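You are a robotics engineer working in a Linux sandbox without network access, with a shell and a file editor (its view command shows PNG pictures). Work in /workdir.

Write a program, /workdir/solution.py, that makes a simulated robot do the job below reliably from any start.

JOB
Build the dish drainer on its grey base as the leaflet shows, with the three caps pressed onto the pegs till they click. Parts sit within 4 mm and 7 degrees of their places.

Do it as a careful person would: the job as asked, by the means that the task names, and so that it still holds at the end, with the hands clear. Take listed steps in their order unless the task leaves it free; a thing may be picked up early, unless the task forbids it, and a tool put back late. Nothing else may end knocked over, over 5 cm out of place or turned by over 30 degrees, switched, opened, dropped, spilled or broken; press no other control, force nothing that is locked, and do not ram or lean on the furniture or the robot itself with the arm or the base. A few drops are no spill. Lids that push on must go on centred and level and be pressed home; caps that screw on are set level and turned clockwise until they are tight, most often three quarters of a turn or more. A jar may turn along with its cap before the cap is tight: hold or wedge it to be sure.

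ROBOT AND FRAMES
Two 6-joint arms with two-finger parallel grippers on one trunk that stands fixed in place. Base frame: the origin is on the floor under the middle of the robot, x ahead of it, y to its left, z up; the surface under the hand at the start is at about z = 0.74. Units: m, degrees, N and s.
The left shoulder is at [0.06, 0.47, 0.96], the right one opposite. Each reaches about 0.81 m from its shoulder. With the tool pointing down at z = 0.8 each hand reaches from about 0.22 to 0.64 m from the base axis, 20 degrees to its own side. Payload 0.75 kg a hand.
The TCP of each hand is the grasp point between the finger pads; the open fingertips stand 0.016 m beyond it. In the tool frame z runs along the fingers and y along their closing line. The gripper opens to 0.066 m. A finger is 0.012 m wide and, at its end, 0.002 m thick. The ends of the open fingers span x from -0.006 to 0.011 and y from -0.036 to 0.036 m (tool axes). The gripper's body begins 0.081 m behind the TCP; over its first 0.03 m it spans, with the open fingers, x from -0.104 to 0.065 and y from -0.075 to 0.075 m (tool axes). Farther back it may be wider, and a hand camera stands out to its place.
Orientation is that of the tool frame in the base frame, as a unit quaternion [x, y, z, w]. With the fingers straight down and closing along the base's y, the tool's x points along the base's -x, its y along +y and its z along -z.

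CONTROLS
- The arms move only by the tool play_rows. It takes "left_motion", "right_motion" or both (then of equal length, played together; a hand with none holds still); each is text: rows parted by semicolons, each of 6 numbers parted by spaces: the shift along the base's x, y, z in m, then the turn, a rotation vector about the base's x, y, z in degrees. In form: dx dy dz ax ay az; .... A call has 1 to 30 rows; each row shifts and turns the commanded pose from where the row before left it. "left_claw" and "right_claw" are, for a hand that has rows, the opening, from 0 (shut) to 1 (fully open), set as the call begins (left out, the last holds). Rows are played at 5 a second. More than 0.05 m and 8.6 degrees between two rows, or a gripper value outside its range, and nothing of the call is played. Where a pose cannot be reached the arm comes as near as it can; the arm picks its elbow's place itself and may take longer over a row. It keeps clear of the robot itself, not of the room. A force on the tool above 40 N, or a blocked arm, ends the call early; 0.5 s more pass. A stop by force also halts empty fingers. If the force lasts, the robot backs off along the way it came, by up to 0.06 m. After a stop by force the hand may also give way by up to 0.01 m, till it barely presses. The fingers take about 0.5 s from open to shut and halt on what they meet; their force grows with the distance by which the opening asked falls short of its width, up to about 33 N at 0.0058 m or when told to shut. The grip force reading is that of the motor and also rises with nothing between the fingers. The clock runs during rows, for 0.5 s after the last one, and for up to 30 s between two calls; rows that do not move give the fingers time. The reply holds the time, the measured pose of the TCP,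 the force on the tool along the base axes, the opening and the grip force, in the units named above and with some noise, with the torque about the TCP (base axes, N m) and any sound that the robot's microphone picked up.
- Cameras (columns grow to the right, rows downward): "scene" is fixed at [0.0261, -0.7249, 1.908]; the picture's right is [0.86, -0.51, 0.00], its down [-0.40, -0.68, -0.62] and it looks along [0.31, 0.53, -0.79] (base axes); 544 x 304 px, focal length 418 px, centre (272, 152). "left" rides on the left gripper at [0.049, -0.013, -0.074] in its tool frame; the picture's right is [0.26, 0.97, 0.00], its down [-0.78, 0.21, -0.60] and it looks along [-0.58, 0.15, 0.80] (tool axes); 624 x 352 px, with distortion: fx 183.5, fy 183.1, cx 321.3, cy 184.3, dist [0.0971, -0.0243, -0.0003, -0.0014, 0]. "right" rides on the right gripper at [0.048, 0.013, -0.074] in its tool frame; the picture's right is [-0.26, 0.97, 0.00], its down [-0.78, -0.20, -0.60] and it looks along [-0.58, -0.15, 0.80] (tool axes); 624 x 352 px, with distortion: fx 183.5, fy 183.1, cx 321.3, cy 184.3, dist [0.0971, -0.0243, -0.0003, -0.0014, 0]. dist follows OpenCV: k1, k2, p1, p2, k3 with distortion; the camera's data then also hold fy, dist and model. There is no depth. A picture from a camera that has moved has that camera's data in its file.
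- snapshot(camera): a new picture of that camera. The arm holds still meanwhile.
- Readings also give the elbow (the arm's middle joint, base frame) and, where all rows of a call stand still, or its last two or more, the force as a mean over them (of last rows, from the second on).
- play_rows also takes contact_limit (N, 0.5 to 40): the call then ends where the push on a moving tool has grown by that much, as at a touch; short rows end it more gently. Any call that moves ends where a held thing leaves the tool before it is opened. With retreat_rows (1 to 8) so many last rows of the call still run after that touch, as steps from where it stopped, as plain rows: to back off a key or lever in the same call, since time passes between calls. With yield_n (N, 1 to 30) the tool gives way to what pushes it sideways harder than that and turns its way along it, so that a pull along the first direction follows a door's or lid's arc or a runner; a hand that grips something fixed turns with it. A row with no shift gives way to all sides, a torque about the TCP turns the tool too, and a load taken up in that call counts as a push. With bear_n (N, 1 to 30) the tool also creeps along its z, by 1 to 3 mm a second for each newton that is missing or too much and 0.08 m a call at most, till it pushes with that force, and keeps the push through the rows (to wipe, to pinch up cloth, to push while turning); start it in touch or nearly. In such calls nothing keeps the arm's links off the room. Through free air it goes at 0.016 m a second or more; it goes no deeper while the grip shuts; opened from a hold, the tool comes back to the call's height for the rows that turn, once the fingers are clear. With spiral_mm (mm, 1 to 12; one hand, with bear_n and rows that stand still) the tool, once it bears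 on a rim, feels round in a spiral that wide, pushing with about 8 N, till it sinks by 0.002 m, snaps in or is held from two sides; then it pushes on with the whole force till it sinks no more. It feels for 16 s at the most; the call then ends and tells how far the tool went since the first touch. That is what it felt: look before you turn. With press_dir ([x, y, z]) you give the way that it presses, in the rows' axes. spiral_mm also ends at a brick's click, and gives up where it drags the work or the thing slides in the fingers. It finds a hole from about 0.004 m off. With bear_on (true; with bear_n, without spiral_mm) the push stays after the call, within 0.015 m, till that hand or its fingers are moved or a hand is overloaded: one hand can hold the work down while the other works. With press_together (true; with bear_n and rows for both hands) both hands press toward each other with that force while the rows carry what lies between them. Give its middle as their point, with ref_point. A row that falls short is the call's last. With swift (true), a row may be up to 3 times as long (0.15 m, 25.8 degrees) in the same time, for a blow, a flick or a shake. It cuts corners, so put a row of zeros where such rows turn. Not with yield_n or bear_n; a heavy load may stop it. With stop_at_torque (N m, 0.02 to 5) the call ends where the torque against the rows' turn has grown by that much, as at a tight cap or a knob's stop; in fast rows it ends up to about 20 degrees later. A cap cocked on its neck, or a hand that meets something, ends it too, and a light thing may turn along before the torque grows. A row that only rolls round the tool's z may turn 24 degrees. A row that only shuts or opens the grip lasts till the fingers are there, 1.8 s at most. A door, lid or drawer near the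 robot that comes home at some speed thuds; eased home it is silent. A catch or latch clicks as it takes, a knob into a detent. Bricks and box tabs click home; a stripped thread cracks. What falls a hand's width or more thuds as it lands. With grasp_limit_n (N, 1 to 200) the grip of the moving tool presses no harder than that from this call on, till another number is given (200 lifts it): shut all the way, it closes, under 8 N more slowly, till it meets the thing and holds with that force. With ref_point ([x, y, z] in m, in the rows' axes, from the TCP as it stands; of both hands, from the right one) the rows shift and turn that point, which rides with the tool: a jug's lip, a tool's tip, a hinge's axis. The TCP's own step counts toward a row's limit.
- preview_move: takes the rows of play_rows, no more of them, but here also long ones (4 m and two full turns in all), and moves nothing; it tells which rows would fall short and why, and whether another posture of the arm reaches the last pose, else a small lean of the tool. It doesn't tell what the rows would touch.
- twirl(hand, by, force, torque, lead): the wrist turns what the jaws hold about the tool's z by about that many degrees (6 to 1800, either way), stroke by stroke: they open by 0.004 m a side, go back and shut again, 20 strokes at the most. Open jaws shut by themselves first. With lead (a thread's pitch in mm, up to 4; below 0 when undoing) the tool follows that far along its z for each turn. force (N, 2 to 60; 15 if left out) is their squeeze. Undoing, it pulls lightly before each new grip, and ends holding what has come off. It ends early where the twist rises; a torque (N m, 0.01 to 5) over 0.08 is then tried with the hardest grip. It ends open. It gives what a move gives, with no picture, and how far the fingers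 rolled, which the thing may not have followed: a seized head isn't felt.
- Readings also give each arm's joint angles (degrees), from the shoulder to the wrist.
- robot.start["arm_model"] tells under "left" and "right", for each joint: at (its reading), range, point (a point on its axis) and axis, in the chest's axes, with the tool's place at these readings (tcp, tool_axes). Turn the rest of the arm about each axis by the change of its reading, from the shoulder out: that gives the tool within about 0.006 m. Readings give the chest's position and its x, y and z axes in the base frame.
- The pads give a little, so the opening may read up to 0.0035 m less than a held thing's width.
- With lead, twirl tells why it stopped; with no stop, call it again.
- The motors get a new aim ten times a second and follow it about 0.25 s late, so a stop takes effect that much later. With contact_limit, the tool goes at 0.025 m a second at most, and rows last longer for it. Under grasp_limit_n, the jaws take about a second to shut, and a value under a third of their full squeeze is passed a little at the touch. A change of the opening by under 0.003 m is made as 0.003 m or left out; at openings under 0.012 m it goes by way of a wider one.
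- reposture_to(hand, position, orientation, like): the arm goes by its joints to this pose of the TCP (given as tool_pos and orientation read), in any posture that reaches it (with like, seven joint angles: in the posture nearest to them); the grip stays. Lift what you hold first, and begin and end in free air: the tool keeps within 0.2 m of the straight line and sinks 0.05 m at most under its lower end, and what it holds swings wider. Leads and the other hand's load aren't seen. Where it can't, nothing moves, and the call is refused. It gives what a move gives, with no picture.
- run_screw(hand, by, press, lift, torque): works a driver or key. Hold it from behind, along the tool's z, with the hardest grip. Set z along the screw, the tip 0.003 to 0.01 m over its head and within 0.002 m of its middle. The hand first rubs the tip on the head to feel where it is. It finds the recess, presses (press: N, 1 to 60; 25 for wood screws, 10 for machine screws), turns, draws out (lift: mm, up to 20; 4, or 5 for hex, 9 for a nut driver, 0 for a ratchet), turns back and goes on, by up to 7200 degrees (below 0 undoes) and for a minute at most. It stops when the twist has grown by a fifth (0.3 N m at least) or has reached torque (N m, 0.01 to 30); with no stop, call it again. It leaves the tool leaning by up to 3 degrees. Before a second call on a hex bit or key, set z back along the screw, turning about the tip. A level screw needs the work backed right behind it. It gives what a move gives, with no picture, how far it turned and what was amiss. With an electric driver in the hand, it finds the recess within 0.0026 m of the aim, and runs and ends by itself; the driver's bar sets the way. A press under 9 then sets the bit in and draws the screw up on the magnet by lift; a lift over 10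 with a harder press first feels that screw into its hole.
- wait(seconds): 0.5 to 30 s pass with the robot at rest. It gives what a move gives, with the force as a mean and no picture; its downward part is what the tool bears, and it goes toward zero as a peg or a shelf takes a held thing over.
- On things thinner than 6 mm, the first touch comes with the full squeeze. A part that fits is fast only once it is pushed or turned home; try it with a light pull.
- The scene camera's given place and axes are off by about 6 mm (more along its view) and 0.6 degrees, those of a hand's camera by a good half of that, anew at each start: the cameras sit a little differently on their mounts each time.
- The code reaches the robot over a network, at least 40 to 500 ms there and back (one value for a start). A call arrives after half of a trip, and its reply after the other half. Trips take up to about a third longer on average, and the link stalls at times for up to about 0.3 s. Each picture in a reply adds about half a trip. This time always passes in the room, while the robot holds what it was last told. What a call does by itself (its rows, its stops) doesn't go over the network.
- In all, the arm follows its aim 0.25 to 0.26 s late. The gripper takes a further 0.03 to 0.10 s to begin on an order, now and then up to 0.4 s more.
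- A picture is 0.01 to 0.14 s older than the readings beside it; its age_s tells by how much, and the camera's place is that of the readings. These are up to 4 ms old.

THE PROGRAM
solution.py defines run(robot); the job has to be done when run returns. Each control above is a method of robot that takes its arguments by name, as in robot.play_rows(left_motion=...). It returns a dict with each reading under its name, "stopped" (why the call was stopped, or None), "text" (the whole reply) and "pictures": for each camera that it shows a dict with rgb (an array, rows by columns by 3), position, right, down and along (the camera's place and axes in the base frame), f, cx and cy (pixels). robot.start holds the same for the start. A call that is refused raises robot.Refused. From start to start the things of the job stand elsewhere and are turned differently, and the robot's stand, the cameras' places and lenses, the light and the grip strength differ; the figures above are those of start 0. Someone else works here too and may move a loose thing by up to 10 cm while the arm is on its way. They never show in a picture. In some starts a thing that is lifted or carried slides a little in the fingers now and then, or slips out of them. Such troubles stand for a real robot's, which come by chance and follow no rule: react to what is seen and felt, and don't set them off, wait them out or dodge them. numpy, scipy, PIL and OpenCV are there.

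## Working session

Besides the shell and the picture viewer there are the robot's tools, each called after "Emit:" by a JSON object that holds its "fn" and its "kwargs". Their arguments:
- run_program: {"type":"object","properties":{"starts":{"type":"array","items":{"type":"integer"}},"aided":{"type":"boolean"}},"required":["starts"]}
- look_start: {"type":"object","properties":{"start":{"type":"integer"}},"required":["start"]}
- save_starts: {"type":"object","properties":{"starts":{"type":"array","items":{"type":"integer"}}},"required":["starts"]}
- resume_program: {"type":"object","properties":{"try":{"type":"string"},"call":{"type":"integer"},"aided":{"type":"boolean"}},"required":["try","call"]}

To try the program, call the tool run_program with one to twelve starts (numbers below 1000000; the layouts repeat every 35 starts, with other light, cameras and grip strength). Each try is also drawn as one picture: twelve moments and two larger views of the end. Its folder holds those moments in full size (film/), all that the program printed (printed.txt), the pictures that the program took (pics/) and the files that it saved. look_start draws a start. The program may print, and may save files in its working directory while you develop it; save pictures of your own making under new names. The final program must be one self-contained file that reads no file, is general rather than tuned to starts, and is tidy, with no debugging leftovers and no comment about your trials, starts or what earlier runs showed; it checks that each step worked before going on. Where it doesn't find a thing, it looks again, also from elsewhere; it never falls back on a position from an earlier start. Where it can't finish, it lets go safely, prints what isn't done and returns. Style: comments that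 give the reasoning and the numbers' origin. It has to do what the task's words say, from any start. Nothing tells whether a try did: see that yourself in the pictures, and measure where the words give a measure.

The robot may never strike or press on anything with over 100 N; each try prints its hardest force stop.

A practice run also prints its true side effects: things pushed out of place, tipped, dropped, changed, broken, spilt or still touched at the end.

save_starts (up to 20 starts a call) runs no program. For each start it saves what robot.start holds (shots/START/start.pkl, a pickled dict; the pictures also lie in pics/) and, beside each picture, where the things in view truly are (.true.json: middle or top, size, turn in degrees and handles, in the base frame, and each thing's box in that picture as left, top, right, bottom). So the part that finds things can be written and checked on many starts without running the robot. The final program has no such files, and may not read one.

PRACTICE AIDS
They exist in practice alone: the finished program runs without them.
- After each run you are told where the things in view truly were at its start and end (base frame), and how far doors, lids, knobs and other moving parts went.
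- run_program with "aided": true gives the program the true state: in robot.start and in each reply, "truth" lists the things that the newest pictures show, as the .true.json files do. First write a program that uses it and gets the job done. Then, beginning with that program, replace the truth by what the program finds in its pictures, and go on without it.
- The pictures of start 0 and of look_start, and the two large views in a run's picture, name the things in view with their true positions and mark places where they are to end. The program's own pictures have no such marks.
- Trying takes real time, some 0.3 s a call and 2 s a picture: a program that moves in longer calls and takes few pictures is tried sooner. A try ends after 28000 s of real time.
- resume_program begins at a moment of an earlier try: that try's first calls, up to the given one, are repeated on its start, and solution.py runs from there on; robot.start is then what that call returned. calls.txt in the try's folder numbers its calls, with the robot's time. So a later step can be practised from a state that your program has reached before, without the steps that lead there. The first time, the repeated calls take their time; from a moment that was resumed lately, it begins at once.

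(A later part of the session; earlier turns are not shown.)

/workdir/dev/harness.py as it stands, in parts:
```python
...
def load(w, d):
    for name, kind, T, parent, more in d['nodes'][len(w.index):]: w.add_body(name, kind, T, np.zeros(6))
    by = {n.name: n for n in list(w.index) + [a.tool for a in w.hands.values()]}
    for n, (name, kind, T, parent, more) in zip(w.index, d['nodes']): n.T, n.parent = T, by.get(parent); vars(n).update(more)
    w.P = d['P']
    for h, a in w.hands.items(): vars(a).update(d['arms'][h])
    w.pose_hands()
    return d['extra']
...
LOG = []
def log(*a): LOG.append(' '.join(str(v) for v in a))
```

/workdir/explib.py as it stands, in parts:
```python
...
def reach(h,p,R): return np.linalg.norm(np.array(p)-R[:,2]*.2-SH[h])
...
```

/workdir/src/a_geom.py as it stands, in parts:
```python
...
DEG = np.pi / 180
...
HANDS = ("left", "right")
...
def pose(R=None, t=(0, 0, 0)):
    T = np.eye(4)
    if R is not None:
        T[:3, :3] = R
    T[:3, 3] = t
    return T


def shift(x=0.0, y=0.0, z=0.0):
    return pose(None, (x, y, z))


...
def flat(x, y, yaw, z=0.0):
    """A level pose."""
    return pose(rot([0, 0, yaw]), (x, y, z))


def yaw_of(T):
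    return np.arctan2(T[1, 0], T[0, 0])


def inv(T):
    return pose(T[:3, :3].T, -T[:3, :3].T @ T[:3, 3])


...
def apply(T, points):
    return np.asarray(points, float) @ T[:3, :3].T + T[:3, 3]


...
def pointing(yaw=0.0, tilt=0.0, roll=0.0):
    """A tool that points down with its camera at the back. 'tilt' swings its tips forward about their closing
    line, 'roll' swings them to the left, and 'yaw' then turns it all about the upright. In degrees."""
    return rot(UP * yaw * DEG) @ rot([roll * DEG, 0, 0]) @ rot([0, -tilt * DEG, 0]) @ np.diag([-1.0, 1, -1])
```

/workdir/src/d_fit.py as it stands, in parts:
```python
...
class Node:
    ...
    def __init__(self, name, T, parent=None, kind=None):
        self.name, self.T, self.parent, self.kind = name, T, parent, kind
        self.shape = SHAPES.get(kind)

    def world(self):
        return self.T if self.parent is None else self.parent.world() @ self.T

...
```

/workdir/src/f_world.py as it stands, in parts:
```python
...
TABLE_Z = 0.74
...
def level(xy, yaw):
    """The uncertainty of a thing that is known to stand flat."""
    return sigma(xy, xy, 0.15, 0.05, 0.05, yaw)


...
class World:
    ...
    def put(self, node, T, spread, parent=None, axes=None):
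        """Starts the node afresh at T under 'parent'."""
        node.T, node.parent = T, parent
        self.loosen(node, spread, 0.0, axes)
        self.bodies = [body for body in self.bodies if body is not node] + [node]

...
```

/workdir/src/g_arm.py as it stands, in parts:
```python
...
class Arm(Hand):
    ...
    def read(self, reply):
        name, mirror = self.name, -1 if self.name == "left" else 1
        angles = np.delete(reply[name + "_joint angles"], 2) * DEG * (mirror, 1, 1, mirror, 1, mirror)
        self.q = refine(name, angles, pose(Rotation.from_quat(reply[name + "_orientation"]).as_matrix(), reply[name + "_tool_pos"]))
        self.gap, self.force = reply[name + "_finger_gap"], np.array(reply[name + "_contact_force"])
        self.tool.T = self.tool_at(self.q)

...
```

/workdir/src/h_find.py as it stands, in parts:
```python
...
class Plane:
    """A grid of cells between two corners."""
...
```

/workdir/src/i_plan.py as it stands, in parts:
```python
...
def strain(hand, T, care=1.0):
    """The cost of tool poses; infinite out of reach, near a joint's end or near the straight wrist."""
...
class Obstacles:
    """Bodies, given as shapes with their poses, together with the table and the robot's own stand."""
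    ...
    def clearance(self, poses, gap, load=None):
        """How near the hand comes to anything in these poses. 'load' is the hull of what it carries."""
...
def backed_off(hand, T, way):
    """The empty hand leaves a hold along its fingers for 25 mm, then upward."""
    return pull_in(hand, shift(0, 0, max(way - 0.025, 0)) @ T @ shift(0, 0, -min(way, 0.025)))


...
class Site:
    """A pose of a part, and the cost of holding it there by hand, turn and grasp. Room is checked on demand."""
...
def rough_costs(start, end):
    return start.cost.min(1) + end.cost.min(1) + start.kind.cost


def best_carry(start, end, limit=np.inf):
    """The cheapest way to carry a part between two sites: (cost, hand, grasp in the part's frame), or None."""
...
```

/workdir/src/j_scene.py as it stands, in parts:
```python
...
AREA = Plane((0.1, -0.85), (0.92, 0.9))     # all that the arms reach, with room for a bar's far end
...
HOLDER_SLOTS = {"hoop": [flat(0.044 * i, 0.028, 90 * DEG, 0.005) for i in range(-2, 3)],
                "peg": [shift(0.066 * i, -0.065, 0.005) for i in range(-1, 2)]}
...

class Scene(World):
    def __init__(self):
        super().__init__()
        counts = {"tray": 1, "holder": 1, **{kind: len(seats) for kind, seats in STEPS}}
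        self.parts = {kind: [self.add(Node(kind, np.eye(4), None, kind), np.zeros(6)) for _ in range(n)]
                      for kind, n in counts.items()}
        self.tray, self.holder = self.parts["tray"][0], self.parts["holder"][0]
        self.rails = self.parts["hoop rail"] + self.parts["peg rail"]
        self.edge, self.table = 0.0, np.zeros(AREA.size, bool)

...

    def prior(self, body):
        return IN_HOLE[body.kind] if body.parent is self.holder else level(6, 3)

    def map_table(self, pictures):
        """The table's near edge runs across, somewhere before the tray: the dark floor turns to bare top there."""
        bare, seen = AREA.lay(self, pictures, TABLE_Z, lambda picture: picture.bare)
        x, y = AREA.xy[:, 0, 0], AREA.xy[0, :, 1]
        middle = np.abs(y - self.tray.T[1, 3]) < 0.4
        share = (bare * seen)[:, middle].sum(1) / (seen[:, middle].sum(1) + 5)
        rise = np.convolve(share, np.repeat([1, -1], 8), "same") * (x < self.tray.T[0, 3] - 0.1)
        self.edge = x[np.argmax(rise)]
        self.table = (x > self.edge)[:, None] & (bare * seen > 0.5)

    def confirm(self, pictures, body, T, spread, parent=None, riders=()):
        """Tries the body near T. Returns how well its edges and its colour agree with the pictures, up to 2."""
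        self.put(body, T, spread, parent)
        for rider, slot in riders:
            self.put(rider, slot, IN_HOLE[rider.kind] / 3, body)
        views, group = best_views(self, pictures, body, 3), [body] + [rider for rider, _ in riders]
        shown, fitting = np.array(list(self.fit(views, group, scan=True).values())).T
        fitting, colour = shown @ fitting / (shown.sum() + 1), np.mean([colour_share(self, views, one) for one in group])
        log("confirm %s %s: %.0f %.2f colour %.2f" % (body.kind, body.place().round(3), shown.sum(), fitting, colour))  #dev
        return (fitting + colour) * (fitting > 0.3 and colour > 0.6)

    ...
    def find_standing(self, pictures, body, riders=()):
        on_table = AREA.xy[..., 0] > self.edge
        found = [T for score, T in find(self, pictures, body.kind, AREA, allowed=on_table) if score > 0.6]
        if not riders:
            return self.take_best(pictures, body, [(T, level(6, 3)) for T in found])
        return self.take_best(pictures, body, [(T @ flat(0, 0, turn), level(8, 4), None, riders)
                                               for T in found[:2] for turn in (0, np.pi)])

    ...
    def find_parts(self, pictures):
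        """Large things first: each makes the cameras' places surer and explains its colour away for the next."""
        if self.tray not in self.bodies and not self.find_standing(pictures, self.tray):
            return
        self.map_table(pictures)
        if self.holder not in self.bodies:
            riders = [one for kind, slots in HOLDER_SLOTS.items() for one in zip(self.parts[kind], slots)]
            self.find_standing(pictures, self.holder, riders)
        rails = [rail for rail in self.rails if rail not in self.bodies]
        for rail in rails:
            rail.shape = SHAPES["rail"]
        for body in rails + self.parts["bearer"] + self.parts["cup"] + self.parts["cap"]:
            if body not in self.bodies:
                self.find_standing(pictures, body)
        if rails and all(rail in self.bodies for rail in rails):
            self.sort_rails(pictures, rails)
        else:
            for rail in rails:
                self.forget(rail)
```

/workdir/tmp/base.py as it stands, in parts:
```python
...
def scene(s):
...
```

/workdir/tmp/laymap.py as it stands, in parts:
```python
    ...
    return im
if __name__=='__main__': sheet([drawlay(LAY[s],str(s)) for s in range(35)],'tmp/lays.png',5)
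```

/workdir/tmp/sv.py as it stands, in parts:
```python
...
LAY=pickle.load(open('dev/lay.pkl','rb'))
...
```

```bash
cd /workdir && python3 - <<'EOF'
p='src/j_scene.py'; s=open(p).read()
a=s.index("    def map_table("); b=s.index("    def confirm(")
s=s[:a]+'''    def find_edge(self, pictures):
        """The table's near edge runs across, somewhere before the tray: the floor turns to bare top there."""
        bare, seen = AREA.lay(self, pictures, TABLE_Z, lambda picture: picture.bare)
        x, y = AREA.xy[:, 0, 0], AREA.xy[0, :, 1]
        middle = np.abs(y - self.tray.T[1, 3]) < 0.4
        share = (bare * seen)[:, middle].sum(1) / (seen[:, middle].sum(1) + 5)
        rise = np.convolve(share, np.repeat([1, -1], 8), "same") * (x < self.tray.T[0, 3] - 0.1)
        self.edge = x[np.argmax(rise)]

    def bound_table(self):
        """Things are put down only between those that stood there, and not behind the tray, where the leaflet leans."""
        points = np.vstack([apply(body.world(), body.shape.P) for body in self.bodies])
        self.table = np.array([(self.edge, points[:, 1].min()), (self.tray.T[0, 3] + 0.13, points[:, 1].max())])

'''+s[b:]
s=s.replace("self.map_table(pictures)","self.find_edge(pictures)").replace("self.edge, self.table = 0.0, np.zeros(AREA.size, bool)",'''self.edge, self.table = 0.0, None
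        self.seats = {}
        for kind, poses in STEPS:
            self.seats[kind] = [Spot(KINDS[kind], T, self.tray, KINDS[kind].entry) for T in poses]
            for i, seat in enumerate(self.seats[kind]):
                below = self.seats.get(STANDS_ON.get(kind), [])
                seat.supports = below[i:i + 1] if kind == "cap" else below
        self.slots = {kind: [Spot(KINDS[kind], T, self.holder, 0.019) for T in poses] for kind, poses in HOLDER_SLOTS.items()}''')
s=s.replace('''class Scene(World):''','''STANDS_ON = {"hoop rail": "bearer", "peg rail": "bearer", "hoop": "hoop rail", "peg": "peg rail", "cap": "peg", "cup": "peg rail"}


class Spot:
    """A place for a part: its pose under a parent, how deep it goes in there, and the part that is in it."""

    def __init__(self, kind, T, parent=None, entry=0.0):
        self.kind, self.T, self.parent, self.entry = kind, T, parent, entry
        self.supports, self.body, self.failures = [], None, 0

    def goal(self):
        """A seat follows the parts under it, which have some play in their own seats."""
        if not self.supports or any(seat.body is None for seat in self.supports):
            return self.T if self.parent is None else self.parent.world() @ self.T
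        poses = [seat.body.world() @ inv(seat.T) @ self.T for seat in self.supports]
        if len(poses) == 1:
            return poses[0]
        a, b = (apply(T, (apply(inv(self.T), seat.T[:3, 3])[0], 0, 0)) for T, seat in zip(poses, self.supports))
        return flat(*(a + b)[:2] / 2, np.arctan2(*(b - a)[1::-1]), (self.parent.world() @ self.T)[2, 3])


class Scene(World):''')
s=s.replace('''    def prior(self, body):''','''    def spot_of(self, body):
        return next((spot for spot in self.seats.get(body.kind, []) + self.slots.get(body.kind, []) if spot.body is body), None)

    def obstacles(self, *without):
        return Obstacles((body.shape, body.world()) for body in self.bodies if body not in without)

    def prior(self, body):''')
s=s.replace('''            self.find_standing(pictures, self.holder, riders)
''','''            if self.find_standing(pictures, self.holder, riders):
                for kind, slots in self.slots.items():
                    for slot, body in zip(slots, self.parts[kind]):
                        slot.body = body
''')
open(p,'w').write(s)
EOF
cat > src/k_moves.py <<'EOF'


# ----------------------------------------------------------------------------
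# Choosing the next move
# ----------------------------------------------------------------------------
RELAY = 5.0     # the cost of putting a part down for the other hand or for another grasp; twice that into a hole


def footprint(shape, T):
    """Points over the part's ground plan, 15 mm apart at most."""
    axes = [np.linspace(a, b, 2 + int((b - a) / 0.015)) for a, b in zip(shape.low[:2], shape.high[:2])]
    return apply(T, [(x, y, 0) for x in axes[0] for y in axes[1]])


def distance_to(shape, T, points):
    """How far the points lie outside the part's ground plan."""
    local = apply(inv(T), points)[..., :2]
    return np.linalg.norm(np.maximum(np.maximum(shape.low[:2] - local, local - shape.high[:2]), 0), axis=-1)


def free_spots(scene, body, keep_clear=()):
    """Places on the table with room for the fingers; for a bearer also the tray's floor between the pockets."""
    kind, (low, high) = KINDS[body.kind], scene.table
    long = kind.shape.high[0] > 0.05
    grid = Plane(low, high, 0.03 if long else 0.02).xy.reshape(-1, 2)
    taken = [(other.shape, other.world()) for other in scene.bodies if other is not body and other.parent is None]
    spots = []
    for yaw in np.array((0, 30, 60, 90, 120, 150) if long else (0,)) * DEG:
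        points = footprint(kind.shape, flat(0, 0, yaw)) + np.c_[grid, np.zeros(len(grid))][:, None]
        margin = -0.03 if long else 0.012       # a bar's end may stand over the edge
        free = ((points[..., :2] > low + (margin, 0)) & (points[..., :2] < high)).all((1, 2)) & (grid[:, 0] > low[0] + 0.025)
        for shape, T in taken + list(keep_clear):
            free[free] = distance_to(shape, T, points[free]).min(1, initial=1) > 0.02
        spots += [Spot(kind, flat(x, y, yaw, TABLE_Z)) for x, y in grid[free]]
    if body.kind == "bearer" and not keep_clear:
        spots += [Spot(kind, flat(x, y, 90 * DEG, 0.006), scene.tray) for x in np.linspace(-0.07, 0.07, 8) for y in (0,)]
    return spots


def site_of(scene, body, spot=None, rough=False):
    """Where the body is, or would be in the spot. After failures there, chance picks among the better grasps."""
    kind, place = KINDS[body.kind], body if spot is None else spot
    site = Site(kind, body.world() if spot is None else spot.goal(), None if rough else scene.obstacles(body),
                kind.care if spot is not None and spot.entry else 1.0)
    if place.failures:
        site.cost += place.failures * (1 + 3 * np.random.default_rng(place.failures).random((2, 1, site.cost.shape[2])))
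    return site


def best_route(scene, bodies, seat):
    """The cheapest way of one of these parts into the seat, straight or by way of another spot.
    Returns the part and the legs, each as hand, grasp and spot."""
    kind, best = seat.kind, (np.inf, None, [])
    starts = {body: site_of(scene, body) for body in bodies}
    ends = {body: site_of(scene, body, seat) for body in bodies}
    for body in sorted(bodies, key=lambda body: rough_costs(starts[body], ends[body]).min()):
        # A part taken from another seat leaves that to be filled again.
        extra = 3 * RELAY * (scene.spot_of(body) in scene.seats[kind.name])
        carry = best_carry(starts[body], ends[body], best[0] - extra)
        if carry:
            best = (carry[0] + extra, body, [(*carry[1:], seat)])
    relays = []
    for body in bodies:
        if scene.spot_of(body) not in scene.seats[kind.name] and best[0] > RELAY + starts[body].cost.min() + ends[body].cost.min():
            holes = [] if kind.name in ("cap", "cup") else scene.seats[kind.name] + scene.slots.get(kind.name, [])
            spots = [spot for spot in holes if spot.body is None and spot is not seat]
            for spot in spots + ([] if kind.name in HOLDER_SLOTS else free_spots(scene, body)):
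                site, extra = site_of(scene, body, spot, rough=True), RELAY * (2 if spot.entry else 1)
                relays.append((extra + rough_costs(starts[body], site).min() + rough_costs(site, ends[body]).min(), extra, body, spot, site))
    for least, extra, body, spot, site in sorted(relays, key=lambda relay: relay[0]):
        if least >= best[0] - 0.5:
            break
        site.obstacles = starts[body].obstacles
        first = best_carry(starts[body], site, best[0] - extra - rough_costs(site, ends[body]).min())
        second = first and best_carry(site, ends[body], best[0] - extra - first[0])
        if second:
            best = (extra + first[0] + second[0], body, [(*first[1:], spot), (*second[1:], seat)])
    log("route %s %.1f" % (kind.name, best[0]))  #dev
    return best


def next_route(scene, name):
    """The hardest seat comes first, while the hand has most room and the others can serve as relays."""
    seats, parts = scene.seats[name], scene.parts[name]
    loose = [body for body in parts if scene.spot_of(body) not in seats]
    starts = [site_of(scene, body, rough=True) for body in loose]

    def hardness(seat):
        end = Site(seat.kind, seat.goal(), care=seat.kind.care)
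        return min(min(rough_costs(start, end).min() for start in starts), 50) + end.cost.min()

    order = sorted(seats, key=hardness, reverse=True)
    for i, seat in enumerate(order):
        if seat.body is None:
            easier = [other.body for other in order[i + 1:] if other.body is not None and name != "cap"]
            _, body, legs = best_route(scene, loose + easier, seat)
            if legs:
                return body, legs
    return None, []


def build_cost(scene, starts, T):
    """Roughly what the whole job costs with the tray at T."""
    total = 0.0
    for name, seats in STEPS:
        kind = KINDS[name]
        ends = [Site(kind, T @ seat, care=kind.care) for seat in seats]
        direct = np.array([[rough_costs(start, end).min() for end in ends] for start in starts[name]])
        alone = [np.array([(site.cost.min(1) + kind.cost).min() for site in sites]) for sites in (starts[name], ends)]
        relayed = alone[0][:, None] + alone[1] + RELAY * (3.5 if name in HOLDER_SLOTS else 1.8)
        cost = np.minimum(np.minimum(direct, relayed), 150)
        total += cost[linear_sum_assignment(cost)].sum()
    return total


def swept(scene, way):
    """The tray's poses along a straight way."""
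    return [(scene.tray.shape, shift(*way * s) @ scene.tray.T) for s in np.linspace(0, 1, 2 + int(np.linalg.norm(way) / 0.02))[1:]]


def in_the_way(scene, way):
    """The things that the tray would come within 12 mm of, unless it is that near them already and stays so."""
    things = []
    for body in scene.bodies:
        if body.parent is None and body is not scene.tray:
            points = footprint(body.shape, body.T)
            now = distance_to(scene.tray.shape, scene.tray.T, points).min()
            if min(distance_to(shape, T, points).min() for shape, T in swept(scene, way)) < min(now - 0.001, 0.012):
                things.append(body)
    return things


def best_tow(scene, way):
    """The tray follows straight if its rim is pulled where the way from its middle crosses it, but for
    the corners and the pockets. Returns cost, hand and grasp."""
    tray, half = scene.tray, scene.tray.shape.high[:2] - 0.0015
    ahead = way[:2] @ tray.T[:2, :2]
    point = ahead / np.abs(ahead / half).max()
    on_end = abs(point[0]) / half[0] > abs(point[1]) / half[1]
    point[int(on_end)] = np.clip(point[int(on_end)], -0.08, 0.08)
    grasps = np.array([pose(pointing(90 * on_end + yaw, tilt), (*point, 0.027)) for yaw in (0, 180) for tilt in (0, 10, 20, 30, 38)])
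    obstacles, best = scene.obstacles(tray, *in_the_way(scene, way)), (np.inf, None, None)
    for hand in HANDS:
        for G, cost in zip(grasps, sum(strain(hand, T @ grasps) for T in (tray.T, shift(*way) @ tray.T))):
            poses = [shift(*way * s) @ tray.T @ G for s in (0, 0.33, 0.67, 1)]
            if cost < best[0] and obstacles.clearance(poses + [backed_off(hand, poses[i], 0.05) for i in (0, 3)], 0.02) > 0.004:
                best = (cost, hand, G)
    return best


def plan_tray(scene):
    """Both arms are short for this table. Returns how far the tray is best pulled, and whether the drainer
    is best built in it turned round: the tray's ends are alike, but the leaflet has the peg rail at the back."""
    tray = scene.tray
    starts = {name: [site_of(scene, body, rough=True) for body in scene.parts[name]] for name in KINDS}
    room = footprint(tray.shape, tray.T)[:, 0].min() - scene.edge
    options = []
    for dx, dy in itertools.product(np.unique(np.linspace(0, max(room, 0), 5).tolist() + [room + 0.02]), np.linspace(-0.1, 0.1, 9)):
        way = np.array([-dx, dy, 0])
        things = in_the_way(scene, way)
        if scene.holder not in things:
            effort = 4 * way.any() + 30 * np.linalg.norm(way) + 8 * (dx > room + 0.001) + 2 * RELAY * len(things)
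            for turn in (0, np.pi):
                T = shift(*way) @ tray.T @ flat(0, 0, turn)
                options.append((effort + build_cost(scene, starts, T) + 20 * (T[0, 1] < -0.5), way, turn))
    best = (np.inf, np.zeros(3), 0)
    for cost, way, turn in sorted(options, key=lambda option: option[0]):
        if cost < best[0] and way.any():
            cost += best_tow(scene, way)[0] / 2
        if cost < best[0]:
            best = (cost, way, turn)
    log("tray plan %.0f" % best[0], best[1].round(3), best[2], "room %.3f" % room)  #dev
    return best[1:]


def best_aside(scene, body, way):
    """A leg that takes the body out of the tray's way, to where its seats are within reach."""
    kind, start = KINDS[body.kind], site_of(scene, body)
    ends = [Site(kind, shift(*way) @ seat.goal(), care=kind.care) for seat in scene.seats[body.kind]]
    sites = [(site_of(scene, body, spot, rough=True), spot) for spot in free_spots(scene, body, swept(scene, way))]
    onward = [min(min(rough_costs(site, end).min() for end in ends), 30) for site, _ in sites]
    best = (np.inf, None)
    for i in np.argsort([rough_costs(start, site).min() + more for (site, _), more in zip(sites, onward)]):
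        site, spot = sites[i]
        site.obstacles = start.obstacles
        carry = best_carry(start, site, best[0] - onward[i] - 0.5)
        if carry:
            best = (carry[0] + onward[i], (*carry[1:], spot))
    return best[1]
EOF
sed -i 's/self.name, self.T, self.parent, self.kind = name, T, parent, kind/self.name, self.T, self.parent, self.kind = name, T, parent, kind\n        self.failures = 0/' src/d_fit.py
cat > tmp/p2.py <<'EOF'
from sv import *
import replay
EDGE={23:.362,3:.218,8:.219,34:.178,33:.361,32:.181,6:.318,27:.219}
CAPS={23:[(.43,-.07),(.48,-.09),(.48,-.34)],3:[(.39,-.27),(.29,-.45),(.55,-.09)],8:[(.36,-.16),(.34,-.36),(.6,-.1)],34:[(.35,-.17),(.22,-.46),(.32,-.34)],33:[(.445,-.245),(.445,-.165),(.395,-.035)],32:[(.22,-.1),(.59,-.255),(.42,-.4)],6:[(.35,.02),(.36,-.04),(.4,-.33)],27:[(.28,-.16),(.29,-.1),(.27,.04)]}
try: FULL=pickle.load(open('dev/full.pkl','rb'))
except: FULL={}
def true_scene(s):
    w=Scene(); n={}
    B=[b for b in LAY[s] if b[0]!='cap']; tray=[T for k,T in B if k=='tray'][0]
    w.edge=FULL[s][0] if s in FULL else EDGE.get(s,tray[0,3]-.21)
    caps=FULL[s][1] if s in FULL else CAPS.get(s) or [T[:2,3] for k,T in LAY[s] if k=='cap'][:1]
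    caps=list(caps)+[(w.edge+.04,y) for y in (-.5,-.44,-.56)][:3-len(caps)]
    for k,T in B+[('cap',shift(*c,.74)) for c in caps]:
        b=w.parts[k][n.setdefault(k,0)]; n[k]+=1; w.put(b,T,level(1,1))
    for k,sl in w.slots.items():
        for b,x in zip(w.parts[k],sl): w.put(b,x.T,level(1,1),w.holder); x.body=b
    w.bound_table(); return w
def do(w,b,leg):
    h,G,spot=leg; old=w.spot_of(b)
    if old: old.body=None
    w.put(b,spot.T,level(1,1),spot.parent); spot.body=b
if __name__=='__main__':
  for s in [int(a) for a in sys.argv[1:]] or range(35):
    w=true_scene(s); t=time.time(); LOG.clear(); way,turn=plan_tray(w); out=[LOG[-1][10:]]; t1=time.time()-t
    w.tray.T=w.tray.T@flat(0,0,turn)
    if way.any():
        for b in in_the_way(w,way):
            leg=best_aside(w,b,way); out.append('aside %s %s'%(b.kind,leg and leg[2].T[:2,3].round(2)))
            if leg: do(w,b,leg)
        out.append('tow %.0f'%best_tow(w,way)[0]); w.tray.T=shift(*way)@w.tray.T
    out.append('T%s %d |'%(w.tray.T[:2,3].round(2),yaw_of(w.tray.T)/DEG))
    for name,seats in w.seats.items():
        o=[]
        for i in range(8):
            if all(x.body for x in seats): break
            b,legs=next_route(w,name)
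            if not legs: o.append('FAIL'); break
            o.append('%.0f'%float(LOG[-1].split()[-1])+''.join(l[0][0].upper() for l in legs))
            for l in legs: do(w,b,l)
        out.append(name[0]+name[-1]+':'+','.join(o))
    print(s,*out,'%.0f+%.0fs'%(t1,time.time()-t-t1),flush=True)
EOF
cd tmp; export OMP_NUM_THREADS=1; python3 p2.py $(seq 0 17) > o1.txt 2>&1 & python3 p2.py $(seq 18 34) > o2.txt 2>&1; wait; cat o1.txt o2.txt | sed 's/3.141592653589793/pi/; s/  */ /g'
```

```text
0 118 [-0.11 -0.03 0. ] pi room 0.094 aside cap [0.59 0.55] tow 0 T[0.4 0.07] 91 | br:5L,0L hl:3L,1L pl:2L hp:16RL,11R,7R,4R,2R pg:3R,2R,2R cp:3L,7R,5R cp:10R 1+2s
1 131 [-0.07 -0.03 0. ] 0 room 0.047 tow 1 T[0.47 0.06] 180 | br:10L,0L hl:2L,0L pl:11LL hp:22RL,15R,12R,11R,8R pg:9R,5R,3R cp:10R,8R,6R cp:0R 1+1s
2 63 [-0.04 -0.03 0. ] 0 room 0.088 tow 2 T[ 0.35 -0.03] -93 | br:8LR,0L hl:1L,3L pl:6L hp:2R,1R,0R,0R,0R pg:6R,3R,2R cp:8R,FAIL cp:0R 1+1s
3 51 [-0. 0. 0.] 0 room 0.024 T[ 0.36 -0.02] -93 | br:8LR,0L hl:2L,1L pl:6L hp:3R,1R,0R,0R,0R pg:8R,3R,2R cp:9R,6R,6R cp:0R 1+1s
4 70 [-0.09 -0.05 0. ] 0 room 0.091 tow 0 T[ 0.37 -0.01] -92 | br:8LR,1L hl:2L,1L pl:6L hp:3R,1R,0R,0R,0R pg:9R,4R,2R cp:18RR,9R,6R cp:0R 1+3s
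5 80 [-0.09 0. 0. ] 0 room 0.088 aside cap [ 0.59 -0.59] tow 0 T[ 0.43 -0.06] -93 | br:11LR,1L hl:5L,2L pl:13L hp:3R,1R,0R,0R,0R pg:9R,4R,2R cp:9R,8R,6R cp:0R 0+1s
6 105 [-0.09 -0.05 0. ] pi room 0.087 aside cap [0.58 0.32] aside cap [ 0.56 -0.44] tow 1 T[ 0.44 -0.01] 92 | br:11LR,0L hl:7L,3L pl:1L hp:12R,7R,4R,2R,2R pg:1R,1R,1R cp:3L,2R,3R cp:5R 1+1s
7 102 [-0.09 -0.05 0. ] pi room 0.091 aside cup [ 0.47 -0.29] tow 1 T[ 0.47 -0.06] 88 | br:15LR,3L hl:24LR,9L pl:3L hp:8R,6R,3R,2R,2R pg:1R,2R,2R cp:3R,3R,3R cp:3R 1+1s
8 64 [-0.06 -0.05 0. ] 0 room 0.061 tow 1 T[0.39 0.06] 176 | br:4L,0L hl:1L,1L pl:3L hp:12R,10R,7R,6R,4R pg:3R,2R,2R cp:5R,5R,7R cp:0R 1+1s
9 60 [-0.07 -0.03 0. ] 0 room 0.096 tow 0 T[ 0.36 -0.02] -90 | br:8LR,1L hl:3L,1L pl:5L hp:3R,1R,0R,0R,0R pg:7R,3R,2R cp:10R,10R,8R cp:0R 1+1s
10 112 [-0.11 -0.07 0. ] pi room 0.094 aside cap [ 0.6 -0.49] tow 3 T[ 0.45 -0.03] 91 | br:12LR,1L hl:11L,5L pl:4L hp:9R,6R,3R,3R,3R pg:1R,1R,2R cp:3R,3R,3R cp:4R 1+1s
11 56 [-0.04 -0.05 0. ] 0 room 0.042 tow 0 T[0.37 0.02] 177 | br:5L,0L hl:1L,0L pl:4L hp:8R,6R,4R,2R,2R pg:2R,2R,2R cp:6R,9R,9R cp:0R 1+0s
12 62 [-0.02 0. 0. ] 0 room 0.088 tow 0 T[ 0.37 -0.06] -87 | br:8LR,0L hl:3L,2L pl:6L hp:1R,0R,0R,0R,0R pg:5R,2R,2R cp:9R,FAIL cp:0R 1+1s
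13 74 [-0.06 0. 0. ] 0 room 0.077 tow 0 T[ 0.34 -0.02] -97 | br:8LR,0L hl:2L,1L pl:6L hp:3R,2R,1R,0R,0R pg:7R,3R,2R cp:FAIL cp:1R 1+1s
14 81 [-0.03 0. 0. ] 0 room 0.025 tow 1 T[0.4 0.06] 166 | br:11LR,0L hl:1L,1L pl:2L hp:11R,11R,9R,8R,7R pg:3R,2R,1R cp:5R,8R,8R cp:0R 0+1s
15 131 [-0.09 -0.03 0. ] pi room 0.085 tow 0 T[0.42 0.11] 93 | br:3L,0L hl:2L,1L pl:2L hp:18RL,18RL,12R,10R,7R pg:7R,3R,1R cp:9R,7R,5R cp:9RL 1+2s
16 63 [-0.07 0. 0. ] 0 room 0.091 tow 0 T[ 0.37 -0.02] -92 | br:8LR,1L hl:2L,2L pl:6L hp:3R,1R,0R,0R,0R pg:8R,4R,2R cp:9R,9R,7R cp:0R 1+1s
17 67 [-0.05 -0.05 0. ] pi room 0.033 tow 0 T[0.34 0.05] -172 | br:1L,1L hl:1L,1L pl:3L hp:11L,6R,4R,2R,2R pg:3R,1R,2R cp:5R,FAIL cp:1R 1+0s
18 242 [-0.06 -0.03 0. ] pi room 0.037 tow 0 T[ 0.49 -0.01] 174 | br:1L,FAIL hl:6L,2L pl:20LL hp:14R,12R,8R,6R,4R pg:5R,3R,1R cp:7R,6R,4R cp:0R 1+1s
19 118 [-0.11 0. 0. ] pi room 0.088 aside cap [ 0.52 -0.49] tow 3 T[ 0.46 -0.02] 87 | br:13LR,1L hl:12L,4L pl:6L hp:11R,7R,4R,2R,2R pg:2R,2R,2R cp:4R,3R,3R cp:5R 0+2s
20 84 [-0.09 -0.03 0. ] 0 room 0.088 aside cap [0.54 0.37] tow 2 T[0.34 0.03] -87 | br:7LR,0L hl:1L,1L pl:3L hp:6R,2R,1R,0R,0R pg:12R,6R,3R cp:4L,18RR,21RR cp:1R 1+9s
21 72 [-0.09 -0.03 0. ] pi room 0.094 tow 1 T[ 0.41 -0.03] -89 | br:10LR,1L hl:3L,2L pl:7L hp:3R,1R,1R,1R,1R pg:10R,5R,3R cp:11R,9R,12R cp:1R 1+1s
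22 57 [-0.05 0.03 0. ] 0 room 0.094 tow 0 T[ 0.37 -0.06] -89 | br:8LR,0L hl:2L,2L pl:6L hp:1R,0R,0R,0R,0R pg:5R,2R,2R cp:8R,11R,9R cp:0R 1+1s
23 166 [-0.17 0. 0. ] pi room 0.147 aside hoop rail None aside cap [ 0.44 -0.11] tow 2 T[0.46 0.1 ] 90 | br:5L,1L hl:3L,3L pl:2L hp:20RL,21RL,22RL,13R,FAIL pg:8R,3R,2R cp:9R,6R,4R cp:14RL 1+2s
24 77 [-0.11 0. 0. ] 0 room 0.091 tow 1 T[ 0.43 -0.06] -88 | br:10LR,2L hl:4L,2L pl:11L hp:2R,1R,0R,1R,2R pg:8R,4R,2R cp:10R,8R,5R cp:1R 1+1s
25 158 [-0.1 -0.03 0. ] pi room 0.085 aside cap [0.57 0.65] tow 0 T[0.45 0.11] 93 | br:5L,0L hl:2L,1L pl:3L hp:21RL,21RL,22RL,14R,10R pg:8R,4R,2R cp:3L,11R,7R cp:12RL 1+2s
26 60 [-0.04 -0.03 0. ] pi room 0.040 tow 0 T[0.38 0.04] 176 | br:4L,0L hl:1L,1L pl:3L hp:10R,8R,5R,4R,3R pg:2R,1R,2R cp:8R,9R,8R cp:0R 1+1s
27 84 [-0.08 -0.03 0. ] 0 room 0.106 aside cap [0.56 0.66] tow 0 T[0.36 0.12] -88 | br:2L,1L hl:0L,1L pl:2L hp:9L,12RL,6R,3R,1R pg:5L,12L,10R cp:2L,4L,8L cp:3R 1+1s
28 58 [-0.04 -0.03 0. ] pi room 0.037 tow 0 T[ 0.38 -0.03] 174 | br:9LR,3L hl:3L,1L pl:14LL hp:4R,2R,2R,1R,1R pg:2R,2R,2R cp:4R,8R,9R cp:0R 1+1s
29 79 [-0.07 -0.03 0. ] pi room 0.094 tow 0 T[0.36 0.04] -91 | br:6L,1L hl:1L,1L pl:3L hp:6R,3R,1R,0R,0R pg:14R,7R,3R cp:24RL,19RR,10R cp:1R 1+7s
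30 153 [-0.08 -0.03 0. ] pi room 0.080 aside cap [0.51 0.57] tow 0 T[0.46 0.1 ] 96 | br:6L,0L hl:3L,2L pl:2L hp:22RL,23RL,25RL,15R,FAIL pg:7R,3R,2R cp:4L,11R,7R cp:12RL 1+2s
31 85 [-0.11 -0.03 0. ] pi room 0.094 tow 1 T[ 0.41 -0.04] -91 | br:11LR,4L hl:3L,1L pl:12LL hp:3R,1R,1R,1R,2R pg:9R,4R,2R cp:11R,8R,6R cp:0R 1+1s
32 55 [-0.02 -0.03 0. ] pi room 0.021 tow 0 T[0.35 0.1 ] 176 | br:2L,5L hl:1L,1L pl:1L hp:3L,6L,10R,9R,7R pg:3R,2R,2R cp:5L,4R,4R cp:0R 1+1s
33 135 [-0.14 0. 0. ] pi room 0.117 aside cap [ 0.4 -0.17] tow 3 T[0.46 0.04] 88 | br:12LR,0L hl:6L,4L pl:5L hp:21RL,12R,8R,5R,4R pg:4R,2R,2R cp:6R,4R,2R cp:11R 1+2s
34 82 [-0.06 -0.03 0. ] pi room 0.128 tow 0 T[0.37 0.03] -96 | br:8L,1L hl:1L,FAIL pl:3L hp:7R,4R,2R,1R,0R pg:14R,7R,3R cp:8R,6R,FAIL cp:0R 1+4s
```

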